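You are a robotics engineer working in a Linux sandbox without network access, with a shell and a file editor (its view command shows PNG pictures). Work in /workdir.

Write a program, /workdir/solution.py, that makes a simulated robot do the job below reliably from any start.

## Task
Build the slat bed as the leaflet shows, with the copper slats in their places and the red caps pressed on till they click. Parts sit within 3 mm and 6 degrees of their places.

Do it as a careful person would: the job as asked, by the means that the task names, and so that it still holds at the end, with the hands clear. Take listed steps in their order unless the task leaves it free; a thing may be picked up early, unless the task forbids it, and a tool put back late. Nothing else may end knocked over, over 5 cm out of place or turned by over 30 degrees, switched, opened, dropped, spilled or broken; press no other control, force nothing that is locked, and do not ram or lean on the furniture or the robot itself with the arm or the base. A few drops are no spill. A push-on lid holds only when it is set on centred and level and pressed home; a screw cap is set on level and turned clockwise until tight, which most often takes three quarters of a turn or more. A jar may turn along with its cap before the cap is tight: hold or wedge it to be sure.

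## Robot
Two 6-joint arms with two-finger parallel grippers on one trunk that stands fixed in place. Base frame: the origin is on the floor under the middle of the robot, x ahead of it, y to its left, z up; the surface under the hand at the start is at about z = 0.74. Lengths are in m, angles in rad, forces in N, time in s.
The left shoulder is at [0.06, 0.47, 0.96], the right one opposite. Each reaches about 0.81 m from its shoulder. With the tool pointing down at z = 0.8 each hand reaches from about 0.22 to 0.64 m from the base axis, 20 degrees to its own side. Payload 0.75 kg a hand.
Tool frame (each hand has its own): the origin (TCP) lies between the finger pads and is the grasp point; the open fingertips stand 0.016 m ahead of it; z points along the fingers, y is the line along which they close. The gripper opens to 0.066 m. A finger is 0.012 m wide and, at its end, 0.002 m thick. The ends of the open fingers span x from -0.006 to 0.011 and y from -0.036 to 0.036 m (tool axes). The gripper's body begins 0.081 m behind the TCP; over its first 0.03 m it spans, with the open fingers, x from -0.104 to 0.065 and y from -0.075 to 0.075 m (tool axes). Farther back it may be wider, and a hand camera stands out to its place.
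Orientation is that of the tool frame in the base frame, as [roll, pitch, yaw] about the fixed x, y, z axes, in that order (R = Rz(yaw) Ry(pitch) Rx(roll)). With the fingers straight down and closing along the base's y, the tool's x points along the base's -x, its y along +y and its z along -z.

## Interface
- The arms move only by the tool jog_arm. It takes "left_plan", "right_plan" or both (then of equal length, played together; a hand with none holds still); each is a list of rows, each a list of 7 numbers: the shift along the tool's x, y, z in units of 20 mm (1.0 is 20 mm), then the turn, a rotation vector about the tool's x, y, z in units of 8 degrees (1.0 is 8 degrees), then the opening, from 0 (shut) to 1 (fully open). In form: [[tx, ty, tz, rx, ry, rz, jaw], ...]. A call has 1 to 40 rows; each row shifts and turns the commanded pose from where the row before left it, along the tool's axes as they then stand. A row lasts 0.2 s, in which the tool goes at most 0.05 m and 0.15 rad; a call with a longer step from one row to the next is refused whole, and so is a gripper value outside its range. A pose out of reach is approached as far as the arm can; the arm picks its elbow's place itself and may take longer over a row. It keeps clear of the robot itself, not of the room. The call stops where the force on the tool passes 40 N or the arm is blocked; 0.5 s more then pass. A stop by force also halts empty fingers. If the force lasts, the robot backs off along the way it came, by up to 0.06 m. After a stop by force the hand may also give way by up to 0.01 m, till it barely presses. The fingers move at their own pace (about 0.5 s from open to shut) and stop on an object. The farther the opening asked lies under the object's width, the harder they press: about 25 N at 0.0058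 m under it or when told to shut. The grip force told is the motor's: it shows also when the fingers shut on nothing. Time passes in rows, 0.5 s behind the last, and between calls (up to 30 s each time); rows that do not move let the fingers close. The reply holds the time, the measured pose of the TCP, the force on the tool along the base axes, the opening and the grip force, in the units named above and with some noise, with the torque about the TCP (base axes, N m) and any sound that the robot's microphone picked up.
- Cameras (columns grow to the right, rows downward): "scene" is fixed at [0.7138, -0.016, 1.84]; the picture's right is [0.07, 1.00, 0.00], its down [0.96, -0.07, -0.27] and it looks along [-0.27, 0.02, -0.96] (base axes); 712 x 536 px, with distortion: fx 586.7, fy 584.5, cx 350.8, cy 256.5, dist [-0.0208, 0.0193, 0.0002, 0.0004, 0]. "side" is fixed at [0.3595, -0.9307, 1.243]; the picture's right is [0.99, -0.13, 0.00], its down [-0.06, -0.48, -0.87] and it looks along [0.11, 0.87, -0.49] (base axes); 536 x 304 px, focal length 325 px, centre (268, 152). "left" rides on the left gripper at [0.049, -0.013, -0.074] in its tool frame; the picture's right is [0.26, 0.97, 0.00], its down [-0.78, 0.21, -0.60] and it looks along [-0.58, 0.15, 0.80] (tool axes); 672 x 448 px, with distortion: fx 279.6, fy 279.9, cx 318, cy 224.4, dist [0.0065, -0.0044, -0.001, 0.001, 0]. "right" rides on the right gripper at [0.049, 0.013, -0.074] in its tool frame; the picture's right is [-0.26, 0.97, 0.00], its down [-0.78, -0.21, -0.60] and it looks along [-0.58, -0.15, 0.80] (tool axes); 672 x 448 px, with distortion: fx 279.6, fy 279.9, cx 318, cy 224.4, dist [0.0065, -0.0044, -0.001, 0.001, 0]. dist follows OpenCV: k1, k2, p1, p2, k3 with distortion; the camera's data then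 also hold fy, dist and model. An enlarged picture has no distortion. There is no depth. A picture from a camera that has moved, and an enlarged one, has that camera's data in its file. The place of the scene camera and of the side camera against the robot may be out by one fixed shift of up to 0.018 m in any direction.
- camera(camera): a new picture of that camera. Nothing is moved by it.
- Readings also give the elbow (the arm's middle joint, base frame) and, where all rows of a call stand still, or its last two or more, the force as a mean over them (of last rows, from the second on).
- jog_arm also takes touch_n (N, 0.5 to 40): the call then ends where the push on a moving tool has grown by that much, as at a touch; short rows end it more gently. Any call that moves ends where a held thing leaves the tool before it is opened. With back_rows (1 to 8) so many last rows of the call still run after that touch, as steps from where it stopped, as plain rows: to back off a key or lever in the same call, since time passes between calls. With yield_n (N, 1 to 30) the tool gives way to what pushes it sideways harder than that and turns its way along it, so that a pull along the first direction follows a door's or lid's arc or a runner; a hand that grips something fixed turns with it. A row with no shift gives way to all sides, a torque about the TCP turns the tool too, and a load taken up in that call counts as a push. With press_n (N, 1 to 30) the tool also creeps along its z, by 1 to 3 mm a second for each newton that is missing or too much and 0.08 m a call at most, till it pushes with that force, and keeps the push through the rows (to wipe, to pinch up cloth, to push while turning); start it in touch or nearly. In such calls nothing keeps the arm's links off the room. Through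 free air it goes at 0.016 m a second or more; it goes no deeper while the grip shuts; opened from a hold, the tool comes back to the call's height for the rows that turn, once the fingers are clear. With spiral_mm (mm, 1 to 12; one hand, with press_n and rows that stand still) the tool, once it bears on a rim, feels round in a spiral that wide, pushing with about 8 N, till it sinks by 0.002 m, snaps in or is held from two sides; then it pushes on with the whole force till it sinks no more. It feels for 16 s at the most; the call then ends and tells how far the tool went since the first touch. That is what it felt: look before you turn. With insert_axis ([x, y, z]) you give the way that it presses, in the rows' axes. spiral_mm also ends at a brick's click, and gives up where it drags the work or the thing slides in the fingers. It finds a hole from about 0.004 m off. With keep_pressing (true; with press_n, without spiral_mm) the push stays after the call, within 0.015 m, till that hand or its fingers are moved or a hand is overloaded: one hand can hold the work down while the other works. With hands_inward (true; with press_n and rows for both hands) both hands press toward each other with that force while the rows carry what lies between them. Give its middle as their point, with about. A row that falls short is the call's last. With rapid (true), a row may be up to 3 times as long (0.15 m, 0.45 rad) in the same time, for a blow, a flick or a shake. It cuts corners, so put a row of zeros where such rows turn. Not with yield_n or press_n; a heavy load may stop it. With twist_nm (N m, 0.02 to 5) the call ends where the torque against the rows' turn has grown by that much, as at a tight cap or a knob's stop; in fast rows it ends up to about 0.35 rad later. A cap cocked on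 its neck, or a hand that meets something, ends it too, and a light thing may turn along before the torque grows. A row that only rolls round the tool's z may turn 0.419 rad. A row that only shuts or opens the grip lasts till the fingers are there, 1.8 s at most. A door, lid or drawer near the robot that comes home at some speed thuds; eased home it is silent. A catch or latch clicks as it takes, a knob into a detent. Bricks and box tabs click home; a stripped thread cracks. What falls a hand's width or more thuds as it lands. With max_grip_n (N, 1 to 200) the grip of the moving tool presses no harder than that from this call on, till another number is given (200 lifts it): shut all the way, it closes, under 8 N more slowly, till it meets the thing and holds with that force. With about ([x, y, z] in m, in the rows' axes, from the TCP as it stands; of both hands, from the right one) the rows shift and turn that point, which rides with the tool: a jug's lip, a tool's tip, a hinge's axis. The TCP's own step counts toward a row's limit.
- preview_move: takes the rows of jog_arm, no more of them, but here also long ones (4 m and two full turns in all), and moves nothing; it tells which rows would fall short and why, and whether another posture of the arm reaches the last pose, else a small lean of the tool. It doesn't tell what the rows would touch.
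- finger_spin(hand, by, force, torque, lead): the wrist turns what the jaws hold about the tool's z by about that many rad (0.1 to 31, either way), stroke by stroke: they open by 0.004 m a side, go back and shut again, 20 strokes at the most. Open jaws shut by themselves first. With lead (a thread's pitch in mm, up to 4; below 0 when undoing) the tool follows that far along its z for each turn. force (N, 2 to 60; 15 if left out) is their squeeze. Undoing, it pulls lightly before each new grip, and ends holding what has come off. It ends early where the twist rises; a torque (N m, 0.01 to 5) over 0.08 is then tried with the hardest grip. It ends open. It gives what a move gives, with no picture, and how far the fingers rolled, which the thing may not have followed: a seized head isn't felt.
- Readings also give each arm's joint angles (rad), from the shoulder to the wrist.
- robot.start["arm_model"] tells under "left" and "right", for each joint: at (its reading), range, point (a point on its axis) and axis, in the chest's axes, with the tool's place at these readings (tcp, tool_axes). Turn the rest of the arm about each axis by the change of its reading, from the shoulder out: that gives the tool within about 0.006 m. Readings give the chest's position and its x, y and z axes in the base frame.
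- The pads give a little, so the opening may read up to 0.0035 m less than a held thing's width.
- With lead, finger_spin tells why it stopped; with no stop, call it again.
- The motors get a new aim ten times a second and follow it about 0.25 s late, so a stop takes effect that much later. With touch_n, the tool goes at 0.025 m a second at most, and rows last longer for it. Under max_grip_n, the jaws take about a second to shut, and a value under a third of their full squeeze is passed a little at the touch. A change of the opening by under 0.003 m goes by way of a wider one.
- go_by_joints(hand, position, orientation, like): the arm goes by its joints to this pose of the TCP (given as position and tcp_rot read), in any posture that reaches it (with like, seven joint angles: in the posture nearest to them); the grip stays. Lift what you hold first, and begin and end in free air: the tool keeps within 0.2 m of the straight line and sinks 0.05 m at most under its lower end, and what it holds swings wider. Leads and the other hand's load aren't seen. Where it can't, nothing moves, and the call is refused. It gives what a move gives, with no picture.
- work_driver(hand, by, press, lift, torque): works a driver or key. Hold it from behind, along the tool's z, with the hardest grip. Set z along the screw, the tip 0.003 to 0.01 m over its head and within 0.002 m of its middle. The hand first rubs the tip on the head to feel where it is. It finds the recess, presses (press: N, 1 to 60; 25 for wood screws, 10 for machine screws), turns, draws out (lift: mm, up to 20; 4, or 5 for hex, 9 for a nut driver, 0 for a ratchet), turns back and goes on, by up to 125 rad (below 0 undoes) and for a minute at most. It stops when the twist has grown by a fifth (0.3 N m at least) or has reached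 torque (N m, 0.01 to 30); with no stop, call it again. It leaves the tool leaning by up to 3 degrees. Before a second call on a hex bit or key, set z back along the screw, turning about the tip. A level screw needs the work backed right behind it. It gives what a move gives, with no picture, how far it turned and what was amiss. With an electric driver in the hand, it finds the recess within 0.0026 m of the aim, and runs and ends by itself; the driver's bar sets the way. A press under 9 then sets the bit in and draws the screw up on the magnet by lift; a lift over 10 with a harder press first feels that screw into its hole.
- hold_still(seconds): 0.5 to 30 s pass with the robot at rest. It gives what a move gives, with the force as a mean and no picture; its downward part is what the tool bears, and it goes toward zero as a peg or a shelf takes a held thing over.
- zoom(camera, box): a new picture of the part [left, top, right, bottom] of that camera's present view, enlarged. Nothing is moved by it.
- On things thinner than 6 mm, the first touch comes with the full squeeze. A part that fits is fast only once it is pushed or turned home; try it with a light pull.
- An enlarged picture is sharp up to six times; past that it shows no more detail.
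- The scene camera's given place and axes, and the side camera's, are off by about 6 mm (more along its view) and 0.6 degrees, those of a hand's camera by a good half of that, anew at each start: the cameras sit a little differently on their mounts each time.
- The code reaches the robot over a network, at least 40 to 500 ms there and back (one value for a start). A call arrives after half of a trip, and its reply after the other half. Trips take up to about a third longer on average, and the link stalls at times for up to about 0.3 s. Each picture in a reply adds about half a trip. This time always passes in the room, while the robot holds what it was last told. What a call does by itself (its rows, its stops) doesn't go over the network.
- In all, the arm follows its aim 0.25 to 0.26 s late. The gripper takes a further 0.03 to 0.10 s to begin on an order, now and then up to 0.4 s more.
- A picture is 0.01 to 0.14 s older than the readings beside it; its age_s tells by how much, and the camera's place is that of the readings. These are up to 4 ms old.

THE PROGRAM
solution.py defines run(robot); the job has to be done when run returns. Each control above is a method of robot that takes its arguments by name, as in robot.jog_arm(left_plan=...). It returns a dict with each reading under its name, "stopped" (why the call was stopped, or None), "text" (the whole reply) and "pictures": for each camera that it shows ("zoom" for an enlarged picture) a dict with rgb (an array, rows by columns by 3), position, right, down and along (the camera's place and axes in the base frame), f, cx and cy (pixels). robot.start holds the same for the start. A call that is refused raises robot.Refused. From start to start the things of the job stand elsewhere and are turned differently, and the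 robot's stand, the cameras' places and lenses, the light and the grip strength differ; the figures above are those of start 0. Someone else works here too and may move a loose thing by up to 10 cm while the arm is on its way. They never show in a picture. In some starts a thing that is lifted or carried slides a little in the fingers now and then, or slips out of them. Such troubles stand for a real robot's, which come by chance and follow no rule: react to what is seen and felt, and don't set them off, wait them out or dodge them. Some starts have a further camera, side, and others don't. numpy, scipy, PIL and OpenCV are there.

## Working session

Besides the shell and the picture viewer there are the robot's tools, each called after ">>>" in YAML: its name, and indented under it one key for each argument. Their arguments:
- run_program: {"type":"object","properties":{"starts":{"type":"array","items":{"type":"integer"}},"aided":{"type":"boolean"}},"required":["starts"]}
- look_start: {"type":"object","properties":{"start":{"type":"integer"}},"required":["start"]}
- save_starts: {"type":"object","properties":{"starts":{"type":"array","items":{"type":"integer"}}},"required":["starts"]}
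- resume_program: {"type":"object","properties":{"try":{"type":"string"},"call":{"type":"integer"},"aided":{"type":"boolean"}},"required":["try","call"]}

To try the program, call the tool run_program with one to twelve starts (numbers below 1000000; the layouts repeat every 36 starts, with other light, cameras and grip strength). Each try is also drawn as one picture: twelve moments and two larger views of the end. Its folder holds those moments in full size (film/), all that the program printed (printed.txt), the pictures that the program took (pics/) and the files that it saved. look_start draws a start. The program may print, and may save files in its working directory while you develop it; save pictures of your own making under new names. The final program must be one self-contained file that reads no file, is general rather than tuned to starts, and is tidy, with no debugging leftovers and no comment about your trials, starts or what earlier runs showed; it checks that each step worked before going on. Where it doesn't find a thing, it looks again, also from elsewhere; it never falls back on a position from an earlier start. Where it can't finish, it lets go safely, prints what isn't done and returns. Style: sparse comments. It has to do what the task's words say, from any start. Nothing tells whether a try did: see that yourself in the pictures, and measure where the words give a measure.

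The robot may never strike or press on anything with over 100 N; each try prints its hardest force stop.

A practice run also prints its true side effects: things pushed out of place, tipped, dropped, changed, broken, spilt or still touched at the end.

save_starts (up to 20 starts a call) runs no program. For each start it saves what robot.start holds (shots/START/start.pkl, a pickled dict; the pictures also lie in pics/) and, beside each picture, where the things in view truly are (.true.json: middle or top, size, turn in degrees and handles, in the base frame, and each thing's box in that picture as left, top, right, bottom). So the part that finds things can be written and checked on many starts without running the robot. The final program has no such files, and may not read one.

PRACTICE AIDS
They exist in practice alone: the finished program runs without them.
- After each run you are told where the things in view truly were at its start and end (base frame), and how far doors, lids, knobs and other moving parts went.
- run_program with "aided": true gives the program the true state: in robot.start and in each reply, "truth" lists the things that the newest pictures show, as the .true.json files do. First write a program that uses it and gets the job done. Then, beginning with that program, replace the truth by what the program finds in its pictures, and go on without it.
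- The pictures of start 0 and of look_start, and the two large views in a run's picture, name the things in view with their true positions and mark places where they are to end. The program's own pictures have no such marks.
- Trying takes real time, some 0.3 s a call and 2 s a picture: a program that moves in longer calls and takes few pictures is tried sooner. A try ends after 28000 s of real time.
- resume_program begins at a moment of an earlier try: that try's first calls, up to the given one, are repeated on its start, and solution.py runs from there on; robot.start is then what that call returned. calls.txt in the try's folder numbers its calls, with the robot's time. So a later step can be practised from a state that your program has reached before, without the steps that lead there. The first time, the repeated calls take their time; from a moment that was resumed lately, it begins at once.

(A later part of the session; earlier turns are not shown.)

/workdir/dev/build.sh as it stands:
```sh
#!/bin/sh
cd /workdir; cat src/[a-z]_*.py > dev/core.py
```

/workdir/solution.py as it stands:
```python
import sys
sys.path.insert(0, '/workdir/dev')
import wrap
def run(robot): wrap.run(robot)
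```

```bash
cd /workdir && cp -r src dev/src_033 && sh dev/build.sh && wc -l dev/core.py src/* && cp dev/core.py solution.py && tail -60 solution.py
```

```text
  2204 dev/core.py
   430 src/a_geometry.py
   432 src/b_vision.py
   302 src/c_arm.py
   184 src/d_cell.py
   856 src/e_job.py
  4408 total
        if part and not self.hunt(part):
            self.find(part)
        self.close_bounds()

    def attempt(self, action, *args):
        troubles, self.tried = [], Counter()
        while len(troubles) < 7:
            try:
                if troubles:
                    self.recover()
                return action(*args)
            except Trouble as trouble:
                troubles.append(trouble)
        raise troubles[-1]

    def order_caps(self):
        """The pins nearest to the caps come last: till then they can serve to pass a cap on."""
        supply = np.mean([cap.T[:3, 3] for cap in self.parts("cap")], axis=0)
        home = min((arm.shoulder for arm in self.arms), key=lambda at: np.linalg.norm(at - supply))
        self.todo[-4:] = sorted(self.todo[-4:], key=lambda s: -np.linalg.norm((self.frame.T @ s.seat)[:3, 3] - home))

    def build(self):
        self.survey()
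        for arm in self.arms:
            self.attempt(self.calibrate, arm)
        self.attempt(self.find_caps)
        self.attempt(self.place_frame)
        self.order_caps()
        while self.todo:
            self.attempt(self.fit, self.todo[0])
            self.todo.pop(0)
        self.attempt(self.park)

    def let_go(self):
        """Puts what is still held back where it came from, and takes the hands away."""
        for arm in self.arms:
            arm.busy = False
            with contextlib.suppress(Trouble):
                if arm.held:
                    part, (T, holder) = arm.held, arm.held.homes[0]
                    legs = self.route(part, holder.T @ T if holder else T) or self.route(part, self.grounded(part.T))
                    if legs:
                        self.set_down(self.fetch(part, legs), legs[-1].end.at)
        for arm in self.arms:
            with contextlib.suppress(Trouble):
                if arm.held:
                    self.release(arm)
        with contextlib.suppress(Trouble):
            self.park()


def run(robot):
    job = Job(robot)
    try:
        job.build()
    except Trouble as trouble:
        job.let_go()
        print(f"Stopped: {trouble}. Not in place: {', '.join(step.name for step in job.todo) or 'nothing'}.")
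    else:
        print("The slat bed is built.")
```

>>> run_program:
  starts: [180,181,183,187,193,206,207,209]

```text
start 180: the program ran to its end; ended at 1399 s after 655 calls; force stops 0; side effects: none; picture: runs/034_start180/film.png
truly, at the start (base frame, m): slat frame middle [0.448, -0.006, 0.773], turned -144.0 degrees; slag pan middle [0.537, -0.407, 0.755], turned 0.0 degrees; slat comb middle [0.485, -0.217, 0.768], turned 0.0 degrees; slat comb middle [0.485, -0.247, 0.768], turned 0.0 degrees; steel slat middle [0.477, 0.333, 0.769], turned -1.0 degrees; steel slat middle [0.477, 0.307, 0.769], turned -1.0 degrees; copper slat middle [0.479, 0.437, 0.769], turned -1.0 degrees; steel slat middle [0.476, 0.281, 0.769], turned -1.0 degrees; copper slat middle [0.479, 0.411, 0.769], turned -1.0 degrees; copper slat middle [0.478, 0.385, 0.769], turned -1.0 degrees; steel slat middle [0.476, 0.255, 0.769], turned -1.0 degrees; copper slat middle [0.478, 0.359, 0.769], turned -1.0 degrees; steel slat middle [0.476, 0.229, 0.769], turned -1.0 degrees; steel slat middle [0.475, 0.203, 0.769], turned -1.0 degrees; fence middle [0.485, -0.29, 0.763], turned 0.0 degrees; fence middle [0.485, -0.335, 0.763], turned 0.0 degrees
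truly, at the end (base frame, m): slat frame middle [0.429, 0.005, 0.773], turned -143.0 degrees; slag pan middle [0.43, 0.005, 0.757], turned 37.0 degrees; slat comb middle [0.397, 0.049, 0.768], turned 37.0 degrees; slat comb middle [0.462, -0.039, 0.768], turned 37.0 degrees; steel slat middle [0.522, 0.076, 0.79], turned -53.0 degrees; steel slat middle [0.502, 0.06, 0.79], turned -53.0 degrees; copper slat middle [0.481, 0.043, 0.79], turned -53.0 degrees; steel slat middle [0.46, 0.029, 0.79], turned -53.0 degrees; copper slat middle [0.44, 0.012, 0.79], turned -53.0 degrees; copper slat middle [0.419, -0.004, 0.79], turned -53.0 degrees; steel slat middle [0.398, -0.019, 0.79], turned -53.0 degrees; copper slat middle [0.378, -0.035, 0.79], turned -53.0 degrees; steel slat middle [0.357, -0.049, 0.79], turned -53.0 degrees; steel slat middle [0.335, -0.064, 0.79], turned -53.0 degrees; fence middle [0.383, 0.065, 0.808], turned 37.0 degrees; fence middle [0.474, -0.056, 0.808], turned 37.0 degrees
The slat bed is built.

start 181: the program ran to its end; ended at 1503 s after 649 calls; force stops 0; side effects: none; picture: runs/034_start181/film.png
truly, at the start (base frame, m): slat frame middle [0.595, -0.053, 0.773], turned -87.0 degrees; slag pan middle [0.637, -0.457, 0.755], turned 0.0 degrees; slat comb middle [0.585, -0.267, 0.768], turned 0.0 degrees; slat comb middle [0.585, -0.297, 0.768], turned 0.0 degrees; steel slat middle [0.551, 0.284, 0.769], turned 3.0 degrees; steel slat middle [0.553, 0.258, 0.769], turned 3.0 degrees; copper slat middle [0.546, 0.388, 0.769], turned 3.0 degrees; steel slat middle [0.554, 0.232, 0.769], turned 3.0 degrees; copper slat middle [0.547, 0.362, 0.769], turned 3.0 degrees; copper slat middle [0.548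, 0.336, 0.769], turned 3.0 degrees; steel slat middle [0.556, 0.206, 0.769], turned 3.0 degrees; copper slat middle [0.55, 0.31, 0.769], turned 3.0 degrees; steel slat middle [0.557, 0.18, 0.769], turned 3.0 degrees; steel slat middle [0.558, 0.154, 0.769], turned 3.0 degrees; fence middle [0.585, -0.34, 0.763], turned 0.0 degrees; fence middle [0.585, -0.385, 0.763], turned 0.0 degrees
truly, at the end (base frame, m): slat frame middle [0.465, -0.064, 0.773], turned -87.0 degrees; slag pan middle [0.464, -0.063, 0.757], turned 93.0 degrees; slat comb middle [0.518, -0.061, 0.768], turned 93.0 degrees; slat comb middle [0.411, -0.067, 0.768], turned 94.0 degrees; steel slat middle [0.473, -0.18, 0.79], turned -177.0 degrees; steel slat middle [0.471, -0.155, 0.79], turned -177.0 degrees; copper slat middle [0.468, -0.129, 0.79], turned 3.0 degrees; steel slat middle [0.466, -0.103, 0.79], turned -177.0 degrees; copper slat middle [0.465, -0.077, 0.79], turned 3.0 degrees; copper slat middle [0.463, -0.051, 0.79], turned 3.0 degrees; steel slat middle [0.461, -0.025, 0.79], turned 3.0 degrees; copper slat middle [0.46, 0.001, 0.79], turned 3.0 degrees; steel slat middle [0.459, 0.027, 0.79], turned 3.0 degrees; steel slat middle [0.457, 0.053, 0.79], turned 3.0 degrees; fence middle [0.541, -0.06, 0.808], turned 93.0 degrees; fence middle [0.389, -0.068, 0.808], turned 93.0 degrees
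The slat bed is built.

start 183: the program ran to its end; ended at 1225 s after 556 calls; force stops 0; side effects: none; picture: runs/034_start183/film.png
truly, at the start (base frame, m): slat frame middle [0.482, -0.073, 0.773], turned -174.0 degrees; slag pan middle [0.538, -0.503, 0.755], turned 1.0 degrees; slat comb middle [0.484, -0.313, 0.768], turned 1.0 degrees; slat comb middle [0.485, -0.343, 0.768], turned 1.0 degrees; steel slat middle [0.501, 0.227, 0.769], turned 3.0 degrees; steel slat middle [0.502, 0.201, 0.769], turned 3.0 degrees; copper slat middle [0.495, 0.331, 0.769], turned 3.0 degrees; steel slat middle [0.503, 0.175, 0.769], turned 3.0 degrees; copper slat middle [0.496, 0.305, 0.769], turned 3.0 degrees; copper slat middle [0.498, 0.279, 0.769], turned 3.0 degrees; steel slat middle [0.505, 0.149, 0.769], turned 3.0 degrees; copper slat middle [0.499, 0.253, 0.769], turned 3.0 degrees; steel slat middle [0.506, 0.123, 0.769], turned 3.0 degrees; steel slat middle [0.508, 0.097, 0.769], turned 3.0 degrees; fence middle [0.485, -0.386, 0.763], turned 1.0 degrees; fence middle [0.486, -0.431, 0.763], turned 1.0 degrees
truly, at the end (base frame, m): slat frame middle [0.401, -0.042, 0.773], turned -174.0 degrees; slag pan middle [0.401, -0.043, 0.757], turned 6.0 degrees; slat comb middle [0.396, 0.012, 0.768], turned 6.0 degrees; slat comb middle [0.407, -0.095, 0.768], turned 6.0 degrees; steel slat middle [0.517, -0.028, 0.79], turned -84.0 degrees; steel slat middle [0.492, -0.031, 0.79], turned -84.0 degrees; copper slat middle [0.466, -0.035, 0.79], turned 96.0 degrees; steel slat middle [0.44, -0.037, 0.79], turned -84.0 degrees; copper slat middle [0.414, -0.04, 0.79], turned -84.0 degrees; copper slat middle [0.389, -0.043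, 0.79], turned -84.0 degrees; steel slat middle [0.362, -0.045, 0.79], turned -84.0 degrees; copper slat middle [0.336, -0.049, 0.79], turned -84.0 degrees; steel slat middle [0.311, -0.052, 0.79], turned -84.0 degrees; steel slat middle [0.285, -0.055, 0.79], turned -84.0 degrees; fence middle [0.393, 0.035, 0.808], turned -174.0 degrees; fence middle [0.41, -0.117, 0.808], turned 6.0 degrees
The slat bed is built.

start 187: the program ran to its end; ended at 1509 s after 708 calls; force stops 0; side effects: none; picture: runs/034_start187/film.png
truly, at the start (base frame, m): slat frame middle [0.571, -0.015, 0.773], turned 162.0 degrees; slag pan middle [0.645, -0.4, 0.755], turned 1.0 degrees; slat comb middle [0.59, -0.211, 0.768], turned 1.0 degrees; slat comb middle [0.591, -0.241, 0.768], turned 1.0 degrees; steel slat middle [0.577, 0.339, 0.769], turned 0.0 degrees; steel slat middle [0.577, 0.313, 0.769], turned 0.0 degrees; copper slat middle [0.578, 0.443, 0.769], turned 0.0 degrees; steel slat middle [0.577, 0.287, 0.769], turned 0.0 degrees; copper slat middle [0.578, 0.417, 0.769], turned 0.0 degrees; copper slat middle [0.578, 0.391, 0.769], turned 0.0 degrees; steel slat middle [0.577, 0.261, 0.769], turned 0.0 degrees; copper slat middle [0.577, 0.365, 0.769], turned 0.0 degrees; steel slat middle [0.577, 0.235, 0.769], turned 0.0 degrees; steel slat middle [0.577, 0.209, 0.769], turned 0.0 degrees; fence middle [0.591, -0.284, 0.763], turned 1.0 degrees; fence middle [0.592, -0.329, 0.763], turned 1.0 degrees
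truly, at the end (base frame, m): slat frame middle [0.429, 0.023, 0.771], turned -179.0 degrees; slag pan middle [0.43, 0.022, 0.755], turned 1.0 degrees; slat comb middle [0.428, 0.077, 0.766], turned -179.0 degrees; slat comb middle [0.429, -0.031, 0.766], turned 1.0 degrees; steel slat middle [0.545, 0.025, 0.79], turned -90.0 degrees; steel slat middle [0.519, 0.024, 0.79], turned -90.0 degrees; copper slat middle [0.493, 0.024, 0.789], turned -89.0 degrees; steel slat middle [0.467, 0.024, 0.789], turned -90.0 degrees; copper slat middle [0.441, 0.023, 0.788], turned -90.0 degrees; copper slat middle [0.415, 0.024, 0.788], turned -90.0 degrees; steel slat middle [0.389, 0.023, 0.787], turned -90.0 degrees; copper slat middle [0.363, 0.023, 0.787], turned -89.0 degrees; steel slat middle [0.338, 0.022, 0.786], turned -89.0 degrees; steel slat middle [0.312, 0.022, 0.786], turned -90.0 degrees; fence middle [0.428, 0.099, 0.806], turned -179.0 degrees; fence middle [0.429, -0.052, 0.806], turned 1.0 degrees
The slat bed is built.

start 193: the program ran to its end; ended at 1384 s after 601 calls; force stops 0; side effects: none; picture: runs/034_start193/film.png
truly, at the start (base frame, m): slat frame middle [0.466, 0.006, 0.773], turned 177.0 degrees; slag pan middle [0.537, -0.457, 0.755], turned 0.0 degrees; slat comb middle [0.485, -0.267, 0.768], turned 0.0 degrees; slat comb middle [0.485, -0.297, 0.768], turned 0.0 degrees; steel slat middle [0.473, 0.273, 0.769], turned -1.0 degrees; steel slat middle [0.472, 0.247, 0.769], turned -1.0 degrees; copper slat middle [0.474, 0.377, 0.769], turned -1.0 degrees; steel slat middle [0.472, 0.221, 0.769], turned -1.0 degrees; copper slat middle [0.473, 0.351, 0.769], turned -1.0 degrees; copper slat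 middle [0.473, 0.325, 0.769], turned -1.0 degrees; steel slat middle [0.472, 0.195, 0.769], turned -1.0 degrees; copper slat middle [0.473, 0.299, 0.769], turned -1.0 degrees; steel slat middle [0.471, 0.169, 0.769], turned -1.0 degrees; steel slat middle [0.471, 0.143, 0.769], turned -1.0 degrees; fence middle [0.485, -0.34, 0.763], turned 0.0 degrees; fence middle [0.485, -0.385, 0.763], turned 0.0 degrees
truly, at the end (base frame, m): slat frame middle [0.406, 0.015, 0.773], turned 177.0 degrees; slag pan middle [0.405, 0.016, 0.757], turned -3.0 degrees; slat comb middle [0.408, 0.07, 0.768], turned 177.0 degrees; slat comb middle [0.404, -0.038, 0.768], turned -3.0 degrees; steel slat middle [0.523, 0.009, 0.79], turned 87.0 degrees; steel slat middle [0.497, 0.011, 0.79], turned 87.0 degrees; copper slat middle [0.471, 0.012, 0.79], turned 87.0 degrees; steel slat middle [0.445, 0.014, 0.79], turned 87.0 degrees; copper slat middle [0.419, 0.014, 0.79], turned -93.0 degrees; copper slat middle [0.393, 0.015, 0.79], turned -93.0 degrees; steel slat middle [0.367, 0.017, 0.79], turned -93.0 degrees; copper slat middle [0.341, 0.019, 0.79], turned -93.0 degrees; steel slat middle [0.315, 0.02, 0.79], turned -92.0 degrees; steel slat middle [0.289, 0.022, 0.79], turned -93.0 degrees; fence middle [0.41, 0.091, 0.808], turned -3.0 degrees; fence middle [0.402, -0.06, 0.808], turned -3.0 degrees
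The slat bed is built.

start 206: the program ran to its end; ended at 1247 s after 611 calls; force stops 0; side effects: none; picture: runs/034_start206/film.png
truly, at the start (base frame, m): slat frame middle [0.451, -0.003, 0.773], turned 179.0 degrees; slag pan middle [0.521, -0.453, 0.755], turned -1.0 degrees; slat comb middle [0.473, -0.262, 0.768], turned -1.0 degrees; slat comb middle [0.472, -0.292, 0.768], turned -1.0 degrees; steel slat middle [0.457, 0.286, 0.769], turned 13.0 degrees; steel slat middle [0.463, 0.26, 0.769], turned 13.0 degrees; copper slat middle [0.433, 0.387, 0.769], turned 13.0 degrees; steel slat middle [0.469, 0.235, 0.769], turned 13.0 degrees; copper slat middle [0.439, 0.362, 0.769], turned 13.0 degrees; copper slat middle [0.445, 0.336, 0.769], turned 13.0 degrees; steel slat middle [0.475, 0.21, 0.769], turned 13.0 degrees; copper slat middle [0.451, 0.311, 0.769], turned 13.0 degrees; steel slat middle [0.481, 0.184, 0.769], turned 13.0 degrees; steel slat middle [0.486, 0.159, 0.769], turned 13.0 degrees; fence middle [0.471, -0.335, 0.763], turned -1.0 degrees; fence middle [0.47, -0.38, 0.763], turned -1.0 degrees
truly, at the end (base frame, m): slat frame middle [0.415, 0.009, 0.773], turned -180.0 degrees; slag pan middle [0.414, 0.009, 0.757], turned 1.0 degrees; slat comb middle [0.415, 0.063, 0.768], turned -180.0 degrees; slat comb middle [0.414, -0.046, 0.768], turned 0.0 degrees; steel slat middle [0.532, 0.009, 0.79], turned 90.0 degrees; steel slat middle [0.505, 0.01, 0.79], turned 90.0 degrees; copper slat middle [0.48, 0.008, 0.79], turned 90.0 degrees; steel slat middle [0.453, 0.009, 0.79], turned 90.0 degrees; copper slat middle [0.428, 0.009, 0.79], turned -90.0 degrees; copper slat middle [0.402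, 0.008, 0.79], turned -90.0 degrees; steel slat middle [0.376, 0.009, 0.79], turned -90.0 degrees; copper slat middle [0.35, 0.008, 0.79], turned -90.0 degrees; steel slat middle [0.323, 0.008, 0.79], turned -90.0 degrees; steel slat middle [0.298, 0.008, 0.79], turned -90.0 degrees; fence middle [0.414, 0.084, 0.808], turned 0.0 degrees; fence middle [0.415, -0.067, 0.808], turned 0.0 degrees
The slat bed is built.

start 207: the program ran to its end; ended at 2482 s after 1253 calls; force stops 0; side effects: none; picture: runs/034_start207/film.png
truly, at the start (base frame, m): slat frame middle [0.538, -0.05, 0.773], turned -88.0 degrees; slag pan middle [0.565, -0.448, 0.755], turned 0.0 degrees; slat comb middle [0.511, -0.259, 0.768], turned 0.0 degrees; slat comb middle [0.511, -0.289, 0.768], turned 0.0 degrees; steel slat middle [0.488, 0.288, 0.769], turned 3.0 degrees; steel slat middle [0.489, 0.262, 0.769], turned 3.0 degrees; copper slat middle [0.483, 0.392, 0.769], turned 3.0 degrees; steel slat middle [0.49, 0.236, 0.769], turned 3.0 degrees; copper slat middle [0.484, 0.366, 0.769], turned 3.0 degrees; copper slat middle [0.486, 0.34, 0.769], turned 3.0 degrees; steel slat middle [0.492, 0.21, 0.769], turned 3.0 degrees; copper slat middle [0.487, 0.314, 0.769], turned 3.0 degrees; steel slat middle [0.493, 0.184, 0.769], turned 3.0 degrees; steel slat middle [0.494, 0.158, 0.769], turned 3.0 degrees; fence middle [0.512, -0.332, 0.763], turned 0.0 degrees; fence middle [0.512, -0.377, 0.763], turned 0.0 degrees
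truly, at the end (base frame, m): slat frame middle [0.378, -0.042, 0.773], turned -88.0 degrees; slag pan middle [0.378, -0.039, 0.757], turned 92.0 degrees; slat comb middle [0.432, -0.04, 0.768], turned 92.0 degrees; slat comb middle [0.324, -0.044, 0.768], turned 92.0 degrees; steel slat middle [0.382, -0.159, 0.79], turned -178.0 degrees; steel slat middle [0.38, -0.133, 0.79], turned 2.0 degrees; copper slat middle [0.38, -0.107, 0.79], turned 2.0 degrees; steel slat middle [0.379, -0.081, 0.79], turned 2.0 degrees; copper slat middle [0.379, -0.055, 0.79], turned -178.0 degrees; copper slat middle [0.377, -0.029, 0.79], turned 2.0 degrees; steel slat middle [0.377, -0.003, 0.79], turned 2.0 degrees; copper slat middle [0.376, 0.023, 0.79], turned 2.0 degrees; steel slat middle [0.377, 0.049, 0.79], turned 2.0 degrees; steel slat middle [0.375, 0.075, 0.79], turned 2.0 degrees; fence middle [0.454, -0.04, 0.808], turned 92.0 degrees; fence middle [0.303, -0.044, 0.808], turned 92.0 degrees
The slat bed is built.

start 209: the program ran to its end; ended at 1325 s after 624 calls; force stops 0; side effects: none; picture: runs/034_start209/film.png
truly, at the start (base frame, m): slat frame middle [0.551, -0.018, 0.773], turned -1.0 degrees; slag pan middle [0.536, -0.527, 0.75], turned 178.0 degrees; slat comb middle [0.557, -0.2, 0.768], turned -3.0 degrees; slat comb middle [0.556, -0.23, 0.768], turned -3.0 degrees; steel slat middle [0.543, 0.337, 0.769], turned 7.0 degrees; steel slat middle [0.546, 0.311, 0.769], turned 7.0 degrees; copper slat middle [0.529, 0.44, 0.769], turned 7.0 degrees; steel slat middle [0.549, 0.285, 0.769], turned 7.0 degrees; copper slat middle [0.533, 0.414, 0.769], turned 7.0 degrees; copper slat middle [0.536, 0.388,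 0.769], turned 7.0 degrees; steel slat middle [0.552, 0.259, 0.769], turned 7.0 degrees; copper slat middle [0.539, 0.362, 0.769], turned 7.0 degrees; steel slat middle [0.556, 0.233, 0.769], turned 7.0 degrees; steel slat middle [0.559, 0.208, 0.769], turned 7.0 degrees; fence middle [0.553, -0.272, 0.763], turned -3.0 degrees; fence middle [0.55, -0.317, 0.763], turned -3.0 degrees
truly, at the end (base frame, m): slat frame middle [0.411, 0.021, 0.771], turned -1.0 degrees; slag pan middle [0.411, 0.021, 0.755], turned 178.0 degrees; slat comb middle [0.412, 0.075, 0.767], turned -1.0 degrees; slat comb middle [0.409, -0.033, 0.767], turned -2.0 degrees; steel slat middle [0.527, 0.019, 0.79], turned 88.0 degrees; steel slat middle [0.501, 0.019, 0.79], turned 89.0 degrees; copper slat middle [0.475, 0.02, 0.789], turned 88.0 degrees; steel slat middle [0.449, 0.021, 0.789], turned -91.0 degrees; copper slat middle [0.423, 0.021, 0.788], turned -92.0 degrees; copper slat middle [0.397, 0.021, 0.788], turned -91.0 degrees; steel slat middle [0.371, 0.022, 0.788], turned -91.0 degrees; copper slat middle [0.345, 0.022, 0.787], turned -91.0 degrees; steel slat middle [0.319, 0.023, 0.787], turned -92.0 degrees; steel slat middle [0.293, 0.023, 0.787], turned -92.0 degrees; fence middle [0.412, 0.097, 0.806], turned 179.0 degrees; fence middle [0.408, -0.055, 0.806], turned -1.0 degrees
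The slat bed is built.
```

View /workdir/runs/034_start207/film.png

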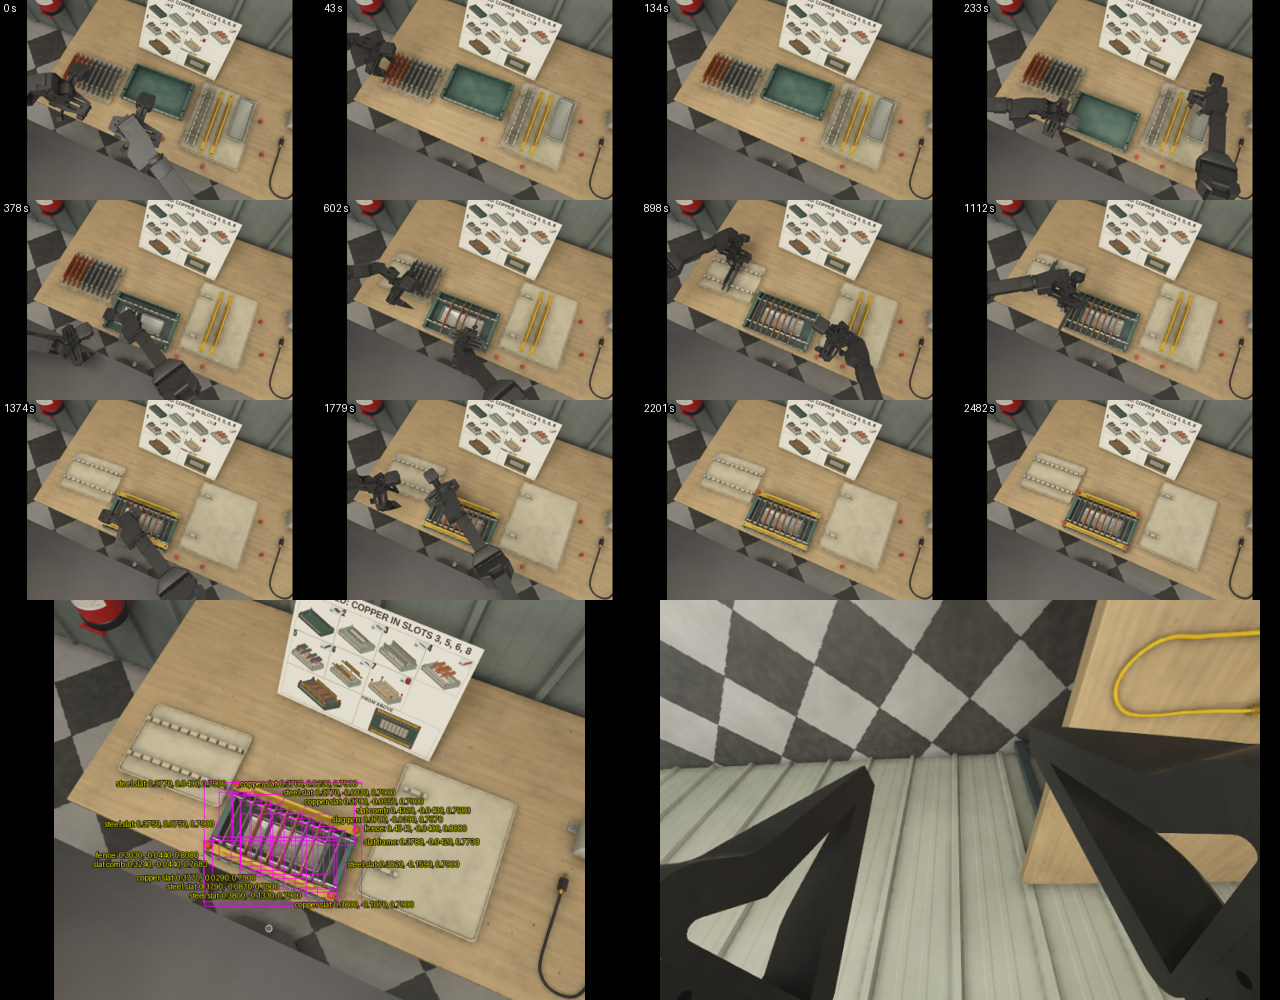

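```bash
cd /workdir && ls runs/034_start207 runs/034_start207/film | head -40 && cat runs/034_start207/printed.txt | head -30
```

```text
runs/034_start207:
calls.txt
film
film.png
pics
printed.txt
solution.py

runs/034_start207/film:
00_0s.png
01_43s.png
02_134s.png
03_233s.png
04_378s.png
05_602s.png
06_898s.png
07_1112s.png
08_1374s.png
09_1779s.png
10_2201s.png
11_2482s.png
The slat bed is built.
```

```bash
cd /workdir && cat src/a_geometry.py
```

```text
"""Builds the slat bed of the leaflet with both arms.

Things are located by fitting their edges to the camera pictures. One Kalman filter holds their
places together with the errors of the cameras and arms, so each picture also calibrates the robot.
"""
import contextlib
import functools
import itertools
import re
from collections import Counter, namedtuple

import cv2
import numpy as np
from scipy.spatial import ConvexHull
from scipy.spatial.transform import Rotation

cv2.setNumThreads(1)

MM = 1e-3
TABLE = 0.74
CRUISE = TABLE + 0.108          # nothing that travels hangs lower than this
COPPER_SLOTS = (3, 5, 6, 8)
PITCH = 26
FULL_OPENING = 0.066


class Trouble(Exception):
    """A step did not work out."""


# ---------------------------------------------------------------- poses

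def pose(p=(0, 0, 0), R=None):
    T = np.eye(4)
    T[:3, 3] = p
    if R is not None:
        T[:3, :3] = R
    return T


def rot_x(a):
    c, s = np.cos(a), np.sin(a)
    return np.array([[1, 0, 0], [0, c, -s], [0, s, c]])


def rot_y(a):
    c, s = np.cos(a), np.sin(a)
    return np.array([[c, 0, s], [0, 1, 0], [-s, 0, c]])


def rot_z(a):
    c, s = np.cos(a), np.sin(a)
    return np.array([[c, -s, 0], [s, c, 0], [0, 0, 1]])


def flat(x, y, z, yaw=0.0):
    return pose((x, y, z), rot_z(yaw))


def yaw_of(T):
    return np.arctan2(T[1, 0], T[0, 0])


def twist(v):
    return pose(v[:3], cv2.Rodrigues(np.array(v[3:], float))[0])


def untwist(T):
    return np.r_[T[:3, 3], cv2.Rodrigues(T[:3, :3])[0].ravel()]


def inv(T):
    return pose(-T[:3, 3] @ T[:3, :3], T[:3, :3].T)


def carry(T, points):
    return np.asarray(points) @ T[:3, :3].T + T[:3, 3]


def raised(T, height):
    return pose((0, 0, height)) @ T


def backed(T, distance):
    return T @ pose((0, 0, -distance))


def between(A, B, share):
    return A @ twist(share * untwist(inv(A) @ B))


def righted(T):
    """The pose with some of a slight sideways lean taken out, as closing fingers do."""
    lean = np.arctan2(T[2, 1], T[2, 2])
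    return T @ pose(R=rot_x(-np.clip(lean, -0.07, 0.07))) if abs(lean) < 0.35 else T


def pointing(heading, lean):
    """Tool axes for fingers that point down and lean toward a heading."""
    return rot_z(heading) @ rot_y(np.pi - lean)


def nearness(T):
    return lambda other: np.linalg.norm(other[:3, 3] - T[:3, 3])


def spread(mm, degrees):
    return np.r_[np.broadcast_to(mm, 3) * MM, np.radians(np.broadcast_to(degrees, 3))]


# ---------------------------------------------------------------- shapes (in mm)

def corners(xs, ys, zs):
    return np.array(list(itertools.product(xs, ys, zs)), float)


def rectangle(x0, x1, y0, y1, z):
    return [(x0, y0, z), (x1, y0, z), (x1, y1, z), (x0, y1, z)]


def rounded(half_x, half_y, radius, z):
    return [(sx * (half_x - radius) + radius * np.cos(a), sy * (half_y - radius) + radius * np.sin(a), z)
            for k, (sx, sy) in enumerate([(1, 1), (-1, 1), (-1, -1), (1, -1)])
            for a in (k + np.arange(4) / 3) * np.pi / 2]


def circle(x, y, z, radius, n):
    return [(x + radius * np.cos(a), y + radius * np.sin(a), z) for a in np.arange(n) * 2 * np.pi / n]


def along_edges(edges, step):
    """Points along line segments, with their directions, segment numbers and spacings."""
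    first, run = edges[:, 0], edges[:, 1] - edges[:, 0]
    length = np.linalg.norm(run, axis=1)
    count = np.maximum(1, (length / step).astype(int))
    k = np.repeat(np.arange(len(edges)), count)
    share = (np.arange(len(k)) - np.repeat(np.cumsum(count) - count, count) + 0.5) / count[k]
    return first[k] + run[k] * share[:, None], (run / length[:, None])[k], k, (length / count)[k]


class Shape:
    """Edges to be seen, and convex solids that hide things or collide."""

    def __init__(self):
        self.edges, self.hulls, self.posts = [], [], []
        self.usual = 0.66       # share of the edges that a right fit mostly finds

    def line(self, points, closed=False):
        points = np.array(points, float) * MM
        self.edges += list(zip(points, np.roll(points, -1, 0)))[:None if closed else -1]

    def solid(self, points):
        self.hulls.append(np.array(points, float) * MM)

    def prism(self, near, far):
        self.line(near, True)
        self.line(far, True)
        for pair in zip(near, far):
            self.line(pair)

    def plate(self, profile, thickness):
        self.prism(*([(x, y, z) for x, z in profile] for y in (-thickness / 2, thickness / 2)))

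    def block(self, near, far):
        self.prism(near, far)
        self.solid(near + far)

    def post(self, x, y, radius, z0, z1):
        self.posts.append(np.array([x, y, radius, z0, z1]) * MM)
        self.solid(circle(x, y, z0, radius, 8) + circle(x, y, z1, radius, 8))

    def done(self):
        self.edges = np.array(self.edges)
        planes = [np.unique(ConvexHull(h).equations.round(7), axis=0) for h in self.hulls]
        most = max(map(len, planes))
        self.planes = np.array([np.resize(p, (most, 4)) for p in planes])
        vertices = np.vstack(self.hulls)
        self.low, self.high = vertices.min(0), vertices.max(0)
        self.box = corners(*zip(self.low, self.high))
        self.vertices = vertices
        self.skin = np.vstack([vertices, along_edges(self.edges, 5 * MM)[0]])
        return self


FLOOR, BLOCK_TOP, PIN_TOP, COMB_Y, PIN_X, PIN_Y = 6.9, 49.4, 66, 54, 143, 76
COMB_BASE, COMB_TOP, NOTCH_FLOOR, FENCE_BASE, CAP_TOP = 9.1, 38.3, 20.5, 4.5, 16.8
CAP_REST = 56.5                 # where a cap comes to rest on its pin before it is pressed
NOTCHES = (np.arange(10) - 4.5) * PITCH
TRAY_SIZE, TRAY_FLOOR, HOLDER_FLOOR, TRAY_COMBS = (170, 137.5), 5, 9, (107.5, 77.5)
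RACK_SIZE = (100, 138.5)


def frame_shape():
    s = Shape()
    length, width, wall, inner, block = 152, 90, 43.2, 86.4, (136.2, 148)
    s.line(rectangle(-length, length, -width, width, 2.9), True)
    s.line(rectangle(-block[0], block[0], -inner, inner, FLOOR), True)
    s.solid(corners((-length, length), (-width, width), (0, FLOOR)))
    near, far, top, bevel = COMB_Y - 2.5, COMB_Y + 2.5, BLOCK_TOP, 2
    middle = [(-near, FLOOR), (-near, top - bevel), (bevel - near, top), (near - bevel, top),
              (near, top - bevel), (near, FLOOR)]
    outer = [(far, FLOOR), (far, top - bevel), (far + bevel, top), (86, top), (86, FLOOR)]
    for e in (1, -1):
        s.line([(-length, e * width, 2.9), (-length, e * width, wall), (length, e * width, wall),
                (length, e * width, 2.9)])
        s.line([(-block[0], e * inner, wall), (block[0], e * inner, wall)])
        s.line([(e * length, -inner, 45.4), (e * length, inner, 45.4)])
        s.solid(corners((-length, length), (e * width, e * inner), (0, wall)))
        s.solid(corners((e * length, e * block[1]), (-inner, inner), (0, 45.4)))
        for profile in (middle, outer, [(-y, z) for y, z in outer]):
            s.line([(e * block[0], y, z) for y, z in profile])
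            s.line([(e * block[1], y, z) for y, z in profile[1:-1]])
            for y, z in profile[1:-1]:
                s.line([(e * x, y, z) for x in block])
            s.solid([(e * x, y, z) for y, z in profile for x in block])
        for y in (PIN_Y, -PIN_Y):
            s.post(e * PIN_X, y, 3.5, top, PIN_TOP - 1.1)
            s.line(circle(e * PIN_X, y, PIN_TOP - 1.1, 3.5, 12), True)
            s.line(circle(e * PIN_X, y, PIN_TOP, 2.4, 8), True)
    return s.done()


def pan_shape():
    s = Shape()
    s.usual = 0.5
    s.line(rounded(100, 37, 6, 19), True)
    s.line(rounded(97.5, 34.5, 4, 19), True)
    s.line(rounded(100, 37, 6, 0.5), True)
    s.solid(corners((-97, 97), (-34, 34), (0, 2)))
    for e in (1, -1):
        s.solid(corners((-94, 94), (e * 34.7, e * 36.8), (0, 19)))
        s.solid(corners((e * 97.7, e * 99.8), (-31, 31), (0, 19)))
    return s.done()


def comb_shape():
    s = Shape()
    length, top, bevel = 147, COMB_TOP, 2
    profile = [(length, top), (length, bevel), (length - bevel, 0), (bevel - length, 0),
               (-length, bevel), (-length, top)]
    for x in NOTCHES:
        profile += [(x - 4, top), (x - 2, top - bevel), (x - 2, NOTCH_FLOOR), (x + 2, NOTCH_FLOOR),
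                    (x + 2, top - bevel), (x + 4, top)]
    s.plate(profile, 4)
    s.solid(corners((bevel - length, length - bevel), (-2, 2), (0, NOTCH_FLOOR)))
    for a, b in zip(np.r_[-length, NOTCHES + 2], np.r_[NOTCHES - 2, length]):
        tooth = [(a, bevel), (b, bevel), (a, top - bevel), (b, top - bevel), (a + bevel, top), (b - bevel, top)]
        s.solid([(x, y, z) for x, z in tooth for y in (-2, 2)])
    return s.done()


def slat_shape():
    s = Shape()
    half = [(83, 0), (85, 2), (85, 19.2), (64, 19.2), (64, 37.6), (62, 39.6)]
    s.plate(half + [(-x, z) for x, z in half[::-1]], 2.6)
    for piece in (half[:3], [(64, 0)] + half[4:]):
        s.solid([(e * x, y, z) for x, z in piece for e in (1, -1) for y in (-1.3, 1.3)])
    return s.done()


def fence_shape():
    s = Shape()
    s.block(rectangle(-152, 152, -10, 10, 0), rectangle(-152, 152, -10, 10, FENCE_BASE))
    s.block(rectangle(-104.6, 104.6, -2.8, 2.8, FENCE_BASE), rectangle(-104.6, 104.6, -2.8, 2.8, 35.3))
    for x in (PIN_X, -PIN_X):
        s.line(circle(x, 0, FENCE_BASE, 4.3, 12), True)
    return s.done()


def cap_shape():
    s = Shape()
    s.usual = 0.6
    s.post(0, 0, 8, 0, CAP_TOP - 0.8)
    for z, radius in ((CAP_TOP - 0.8, 8), (11, 8), (0, 8), (0, 3.7)):
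        s.line(circle(0, 0, z, radius, 16), True)
    return s.done()


def tray_shape(size, holders):
    s = Shape()
    x, y = size
    s.line(rounded(x, y, 12, 9), True)
    s.line(rounded(x - 4, y - 4, 8, 9), True)
    s.solid(corners((4 - x, x - 4), (4 - y, y - 4), (0, TRAY_FLOOR)))
    for e in (1, -1):
        s.solid(corners((12 - x, x - 12), (e * (y - 4), e * y), (0, 9)))
        s.solid(corners((e * (x - 4), e * x), (12 - y, y - 12), (0, 9)))
        s.solid(corners((e * (holders[0] - 5), e * (holders[0] + 5)), holders[1:], (TRAY_FLOOR, 20)))
    return s.done()


@functools.lru_cache(None)
def finger_shape(opening_mm):
    s = Shape()
    g = opening_mm / 2
    levels = [(16.5, -3, 10, 0, 2.5), (0, -9, 13, 0, 9), (-22, -18, 18, 1.5, 20), (-46, -29, 31, 4, 29),
              (-75, -24, 24, 6, 29)]
    for e in (1, -1):
        faces = [rectangle(x0, x1, e * (g + y0), e * (g + y1), z) for z, x0, x1, y0, y1 in levels]
        for near, far in zip(faces, faces[1:]):
            s.block(near, far)
    return s.done()


def hand_shape():
    s = Shape()
    s.block(rectangle(-24, 24, -78, 78, -73), rectangle(-36, 33, -78, 78, -102))
    s.block(rectangle(-42, 42, -40, 40, -102), rectangle(-42, 42, -42, 42, -235))
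    s.block(rectangle(-110, -40, -27, 27, -92), rectangle(-120, -40, -27, 27, -122))
    s.block(rectangle(-120, -40, -27, 27, -122), rectangle(-82, -40, -27, 27, -141))
    s.block(rectangle(42, 62, -27, 27, -70), rectangle(24, 68, -27, 27, -94))
    return s.done()


def link_shape():
    s = Shape()
    s.block(rectangle(-45, 45, -50, 50, -45), rectangle(-40, 40, -42, 42, 300))
    return s.done()


def backdrop_shape():
    """Space kept free for what stands behind the work."""
    s = Shape()
    s.block(rectangle(0, 300, 0, 1000, 0), rectangle(130, 300, 0, 1000, 330))
    return s.done()


def kerb_shape():
    """Space kept free for what lies beside the work."""
    s = Shape()
    s.block(rectangle(250, 900, -150, 150, 0), rectangle(250, 900, -150, 150, 60))
    return s.done()


def sweep_shape():
    """The frame with room for the fingers that slide it."""
    s = Shape()
    s.block(rectangle(-160, 160, -98, 98, 0), rectangle(-160, 160, -98, 98, 60))
    return s.done()


FRAME, HAND, LINK = frame_shape(), hand_shape(), link_shape()
BACKDROP, KERB, SWEEP = backdrop_shape(), kerb_shape(), sweep_shape()
TRAY, RACK = tray_shape(TRAY_SIZE, (100, 65, 120)), tray_shape(RACK_SIZE, (50, -128, 128))

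# Where a part may be gripped: places along and across it, height of the fingertips, width between them and
# how much wider they open. roll turns all that about the part's length, heading the hand alone about the upright;
# push: how far the fingers feel for the ground.
Spot = namedtuple("Spot", "offsets walls tip width wide cost roll push heading", defaults=(0, 0, 0, 0))
# turns: symmetry; slack: opening added to let it go; weight in N
Kind = namedtuple("Kind", "name shape turns slack weight spots")
MAKESHIFT = 4                   # cost of the spots that serve to pick up a fallen part


def fallen_spots(thickness, height, tip, offsets=(-26, 0, 26)):
    """A pinch at the very top, for a part that stands close to another, and grips for one that lies flat."""
    return (*(Spot((x,), (0,), height - 8.5, thickness, 6, MAKESHIFT + abs(x) / 6) for x in (-26, -13, 0, 13, 26)),
            *(Spot(offsets, (e * height / 2,), tip, height, 14, MAKESHIFT, e * np.pi / 2, 5.5) for e in (1, -1)))


PAN = Kind("pan", pan_shape(), 2, 10, 1.3, (Spot((-40, -20, 0, 20, 40), (35.8, -35.8), 4.5, 2.7, 18),))
COMB = Kind("comb", comb_shape(), 2, 7, 3.2, (
    Spot((-26, 0, 26), (0,), 16, 4, 16), Spot((-26, 26), (0,), 19, 4, 15, 0.3), *fallen_spots(4, COMB_TOP, 0.5)))
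SLAT = Kind("slat", slat_shape(), 2, 7, 1.2, (
    Spot((-40, -27, -14, 0, 14, 27, 40), (0,), 18, 2.6, 13), *fallen_spots(2.6, 39.6, 1.2, (-48, -26, 0, 26, 48))))
FENCE = Kind("fence", fence_shape(), 2, 6, 1.7, (
    Spot((-50, -25, 0, 25, 50), (0,), 15, 5.6, 18), *fallen_spots(5.6, 35.3, 1.5)))
CAP = Kind("cap", cap_shape(), 12, 10, 0, (
    *(Spot((0,), (0,), tip, 16, 20, cost) for tip, cost in ((3, 0), (7, 1), (10.6, 3))),
    Spot((-3.5,), (0,), 4, 16, 20, 3.5),
    *(Spot((0,), (CAP_TOP / 2,), tip, 16, 16, MAKESHIFT + (tip > -4), np.pi / 2, 0, heading)
      for tip in (-4, -2.5) for heading in (0, np.pi / 2, -np.pi / 2)),
    Spot((-3.5,), (0,), 4 - CAP_TOP, 16, 20, MAKESHIFT, np.pi)))
ON_SIDE = pose((-CAP_TOP / 2 * MM, 0, 0.008), rot_y(np.pi / 2))
ON_HEAD = pose((0, 0, CAP_TOP * MM), rot_x(np.pi))
LONG_WALL = Kind("wall", FRAME, 2, 10, 0, (Spot((-110, -75, -40, 0, 40, 75, 110), (88.2, -88.2), 20, 3.6, 18),))
END_WALL = Kind("end", FRAME, 2, 10, 0, (Spot((-32, 0, 32), (144, -144), 27, 16, 18),))
SLAT_END = Kind("slat", SLAT.shape, 2, 7, 0, tuple(Spot((-77, -81), (0,), tip, 2.6, 6, tip / 6) for tip in (3, 6, 9)))


def depths(shape, points):
    """About how far points in a shape's frame lie outside it."""
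    planes = shape.planes.reshape(-1, 4)
    return (points @ planes[:, :3].T + planes[:, 3]).reshape(len(points), *shape.planes.shape[:2]).max(2).min(1)


def distance_to(shape, T, points, limit):
    local = (points - T[:3, 3]) @ T[:3, :3]
    local = local[((local > shape.low - limit) & (local < shape.high + limit)).all(1)]
    return depths(shape, local).min(initial=limit)


def gap(these, those, limit=0.02):
    """Least distance, up to the limit, between two lists of (shape, pose)."""
    for (a, A), (b, B) in itertools.product(these, those):
        box = carry(inv(A) @ B, b.box)
        if (box.min(0) < a.high + limit).all() and (box.max(0) > a.low - limit).all():
            limit = min(distance_to(a, A, carry(B, b.skin), limit), distance_to(b, B, carry(A, a.skin), limit))
            if limit <= 0:
                break
    return limit


def overlap(body, others):
    """Share of a body's skin that lies inside other bodies, their floors apart."""
    points = carry(body[1], body[0].skin)
    inside = np.any([depths(shape, carry(inv(T), points)) < 0 for shape, T in others], axis=0)
    return np.mean(inside & (points[:, 2] > TABLE + 0.012))


def lowest(bodies):
    return min((shape.vertices @ T[2, :3]).min() + T[2, 3] for shape, T in bodies)


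def hidden(eye, points, bodies):
    """Which points the bodies hide from the eye."""
    out = np.zeros(len(points), bool)
    for shape, T in bodies:
        origin, rays = (eye - T[:3, 3]) @ T[:3, :3], (points - eye) @ T[:3, :3] + 1e-12
        a, b = (shape.low - origin) / rays, (shape.high - origin) / rays
        enter, leave = np.minimum(a, b).max(1), np.maximum(a, b).min(1)
        near = np.flatnonzero(~out & (np.maximum(enter, 0) < np.minimum(leave, 1)))
        if len(near):
            height = shape.planes[..., :3] @ origin + shape.planes[..., 3] + 0.35 * MM
            outside = height.max(1) > 0.004
            planes = shape.planes[outside]
            slope = (rays[near] @ planes[..., :3].reshape(-1, 3).T).reshape(len(near), *planes.shape[:2])
            t = -height[outside] / (slope + 1e-15)
            out[near] = (np.where(slope < 0, t, 0).max(2) < np.where(slope >= 0, t, 1).min(2)).any(1)
    return out
```

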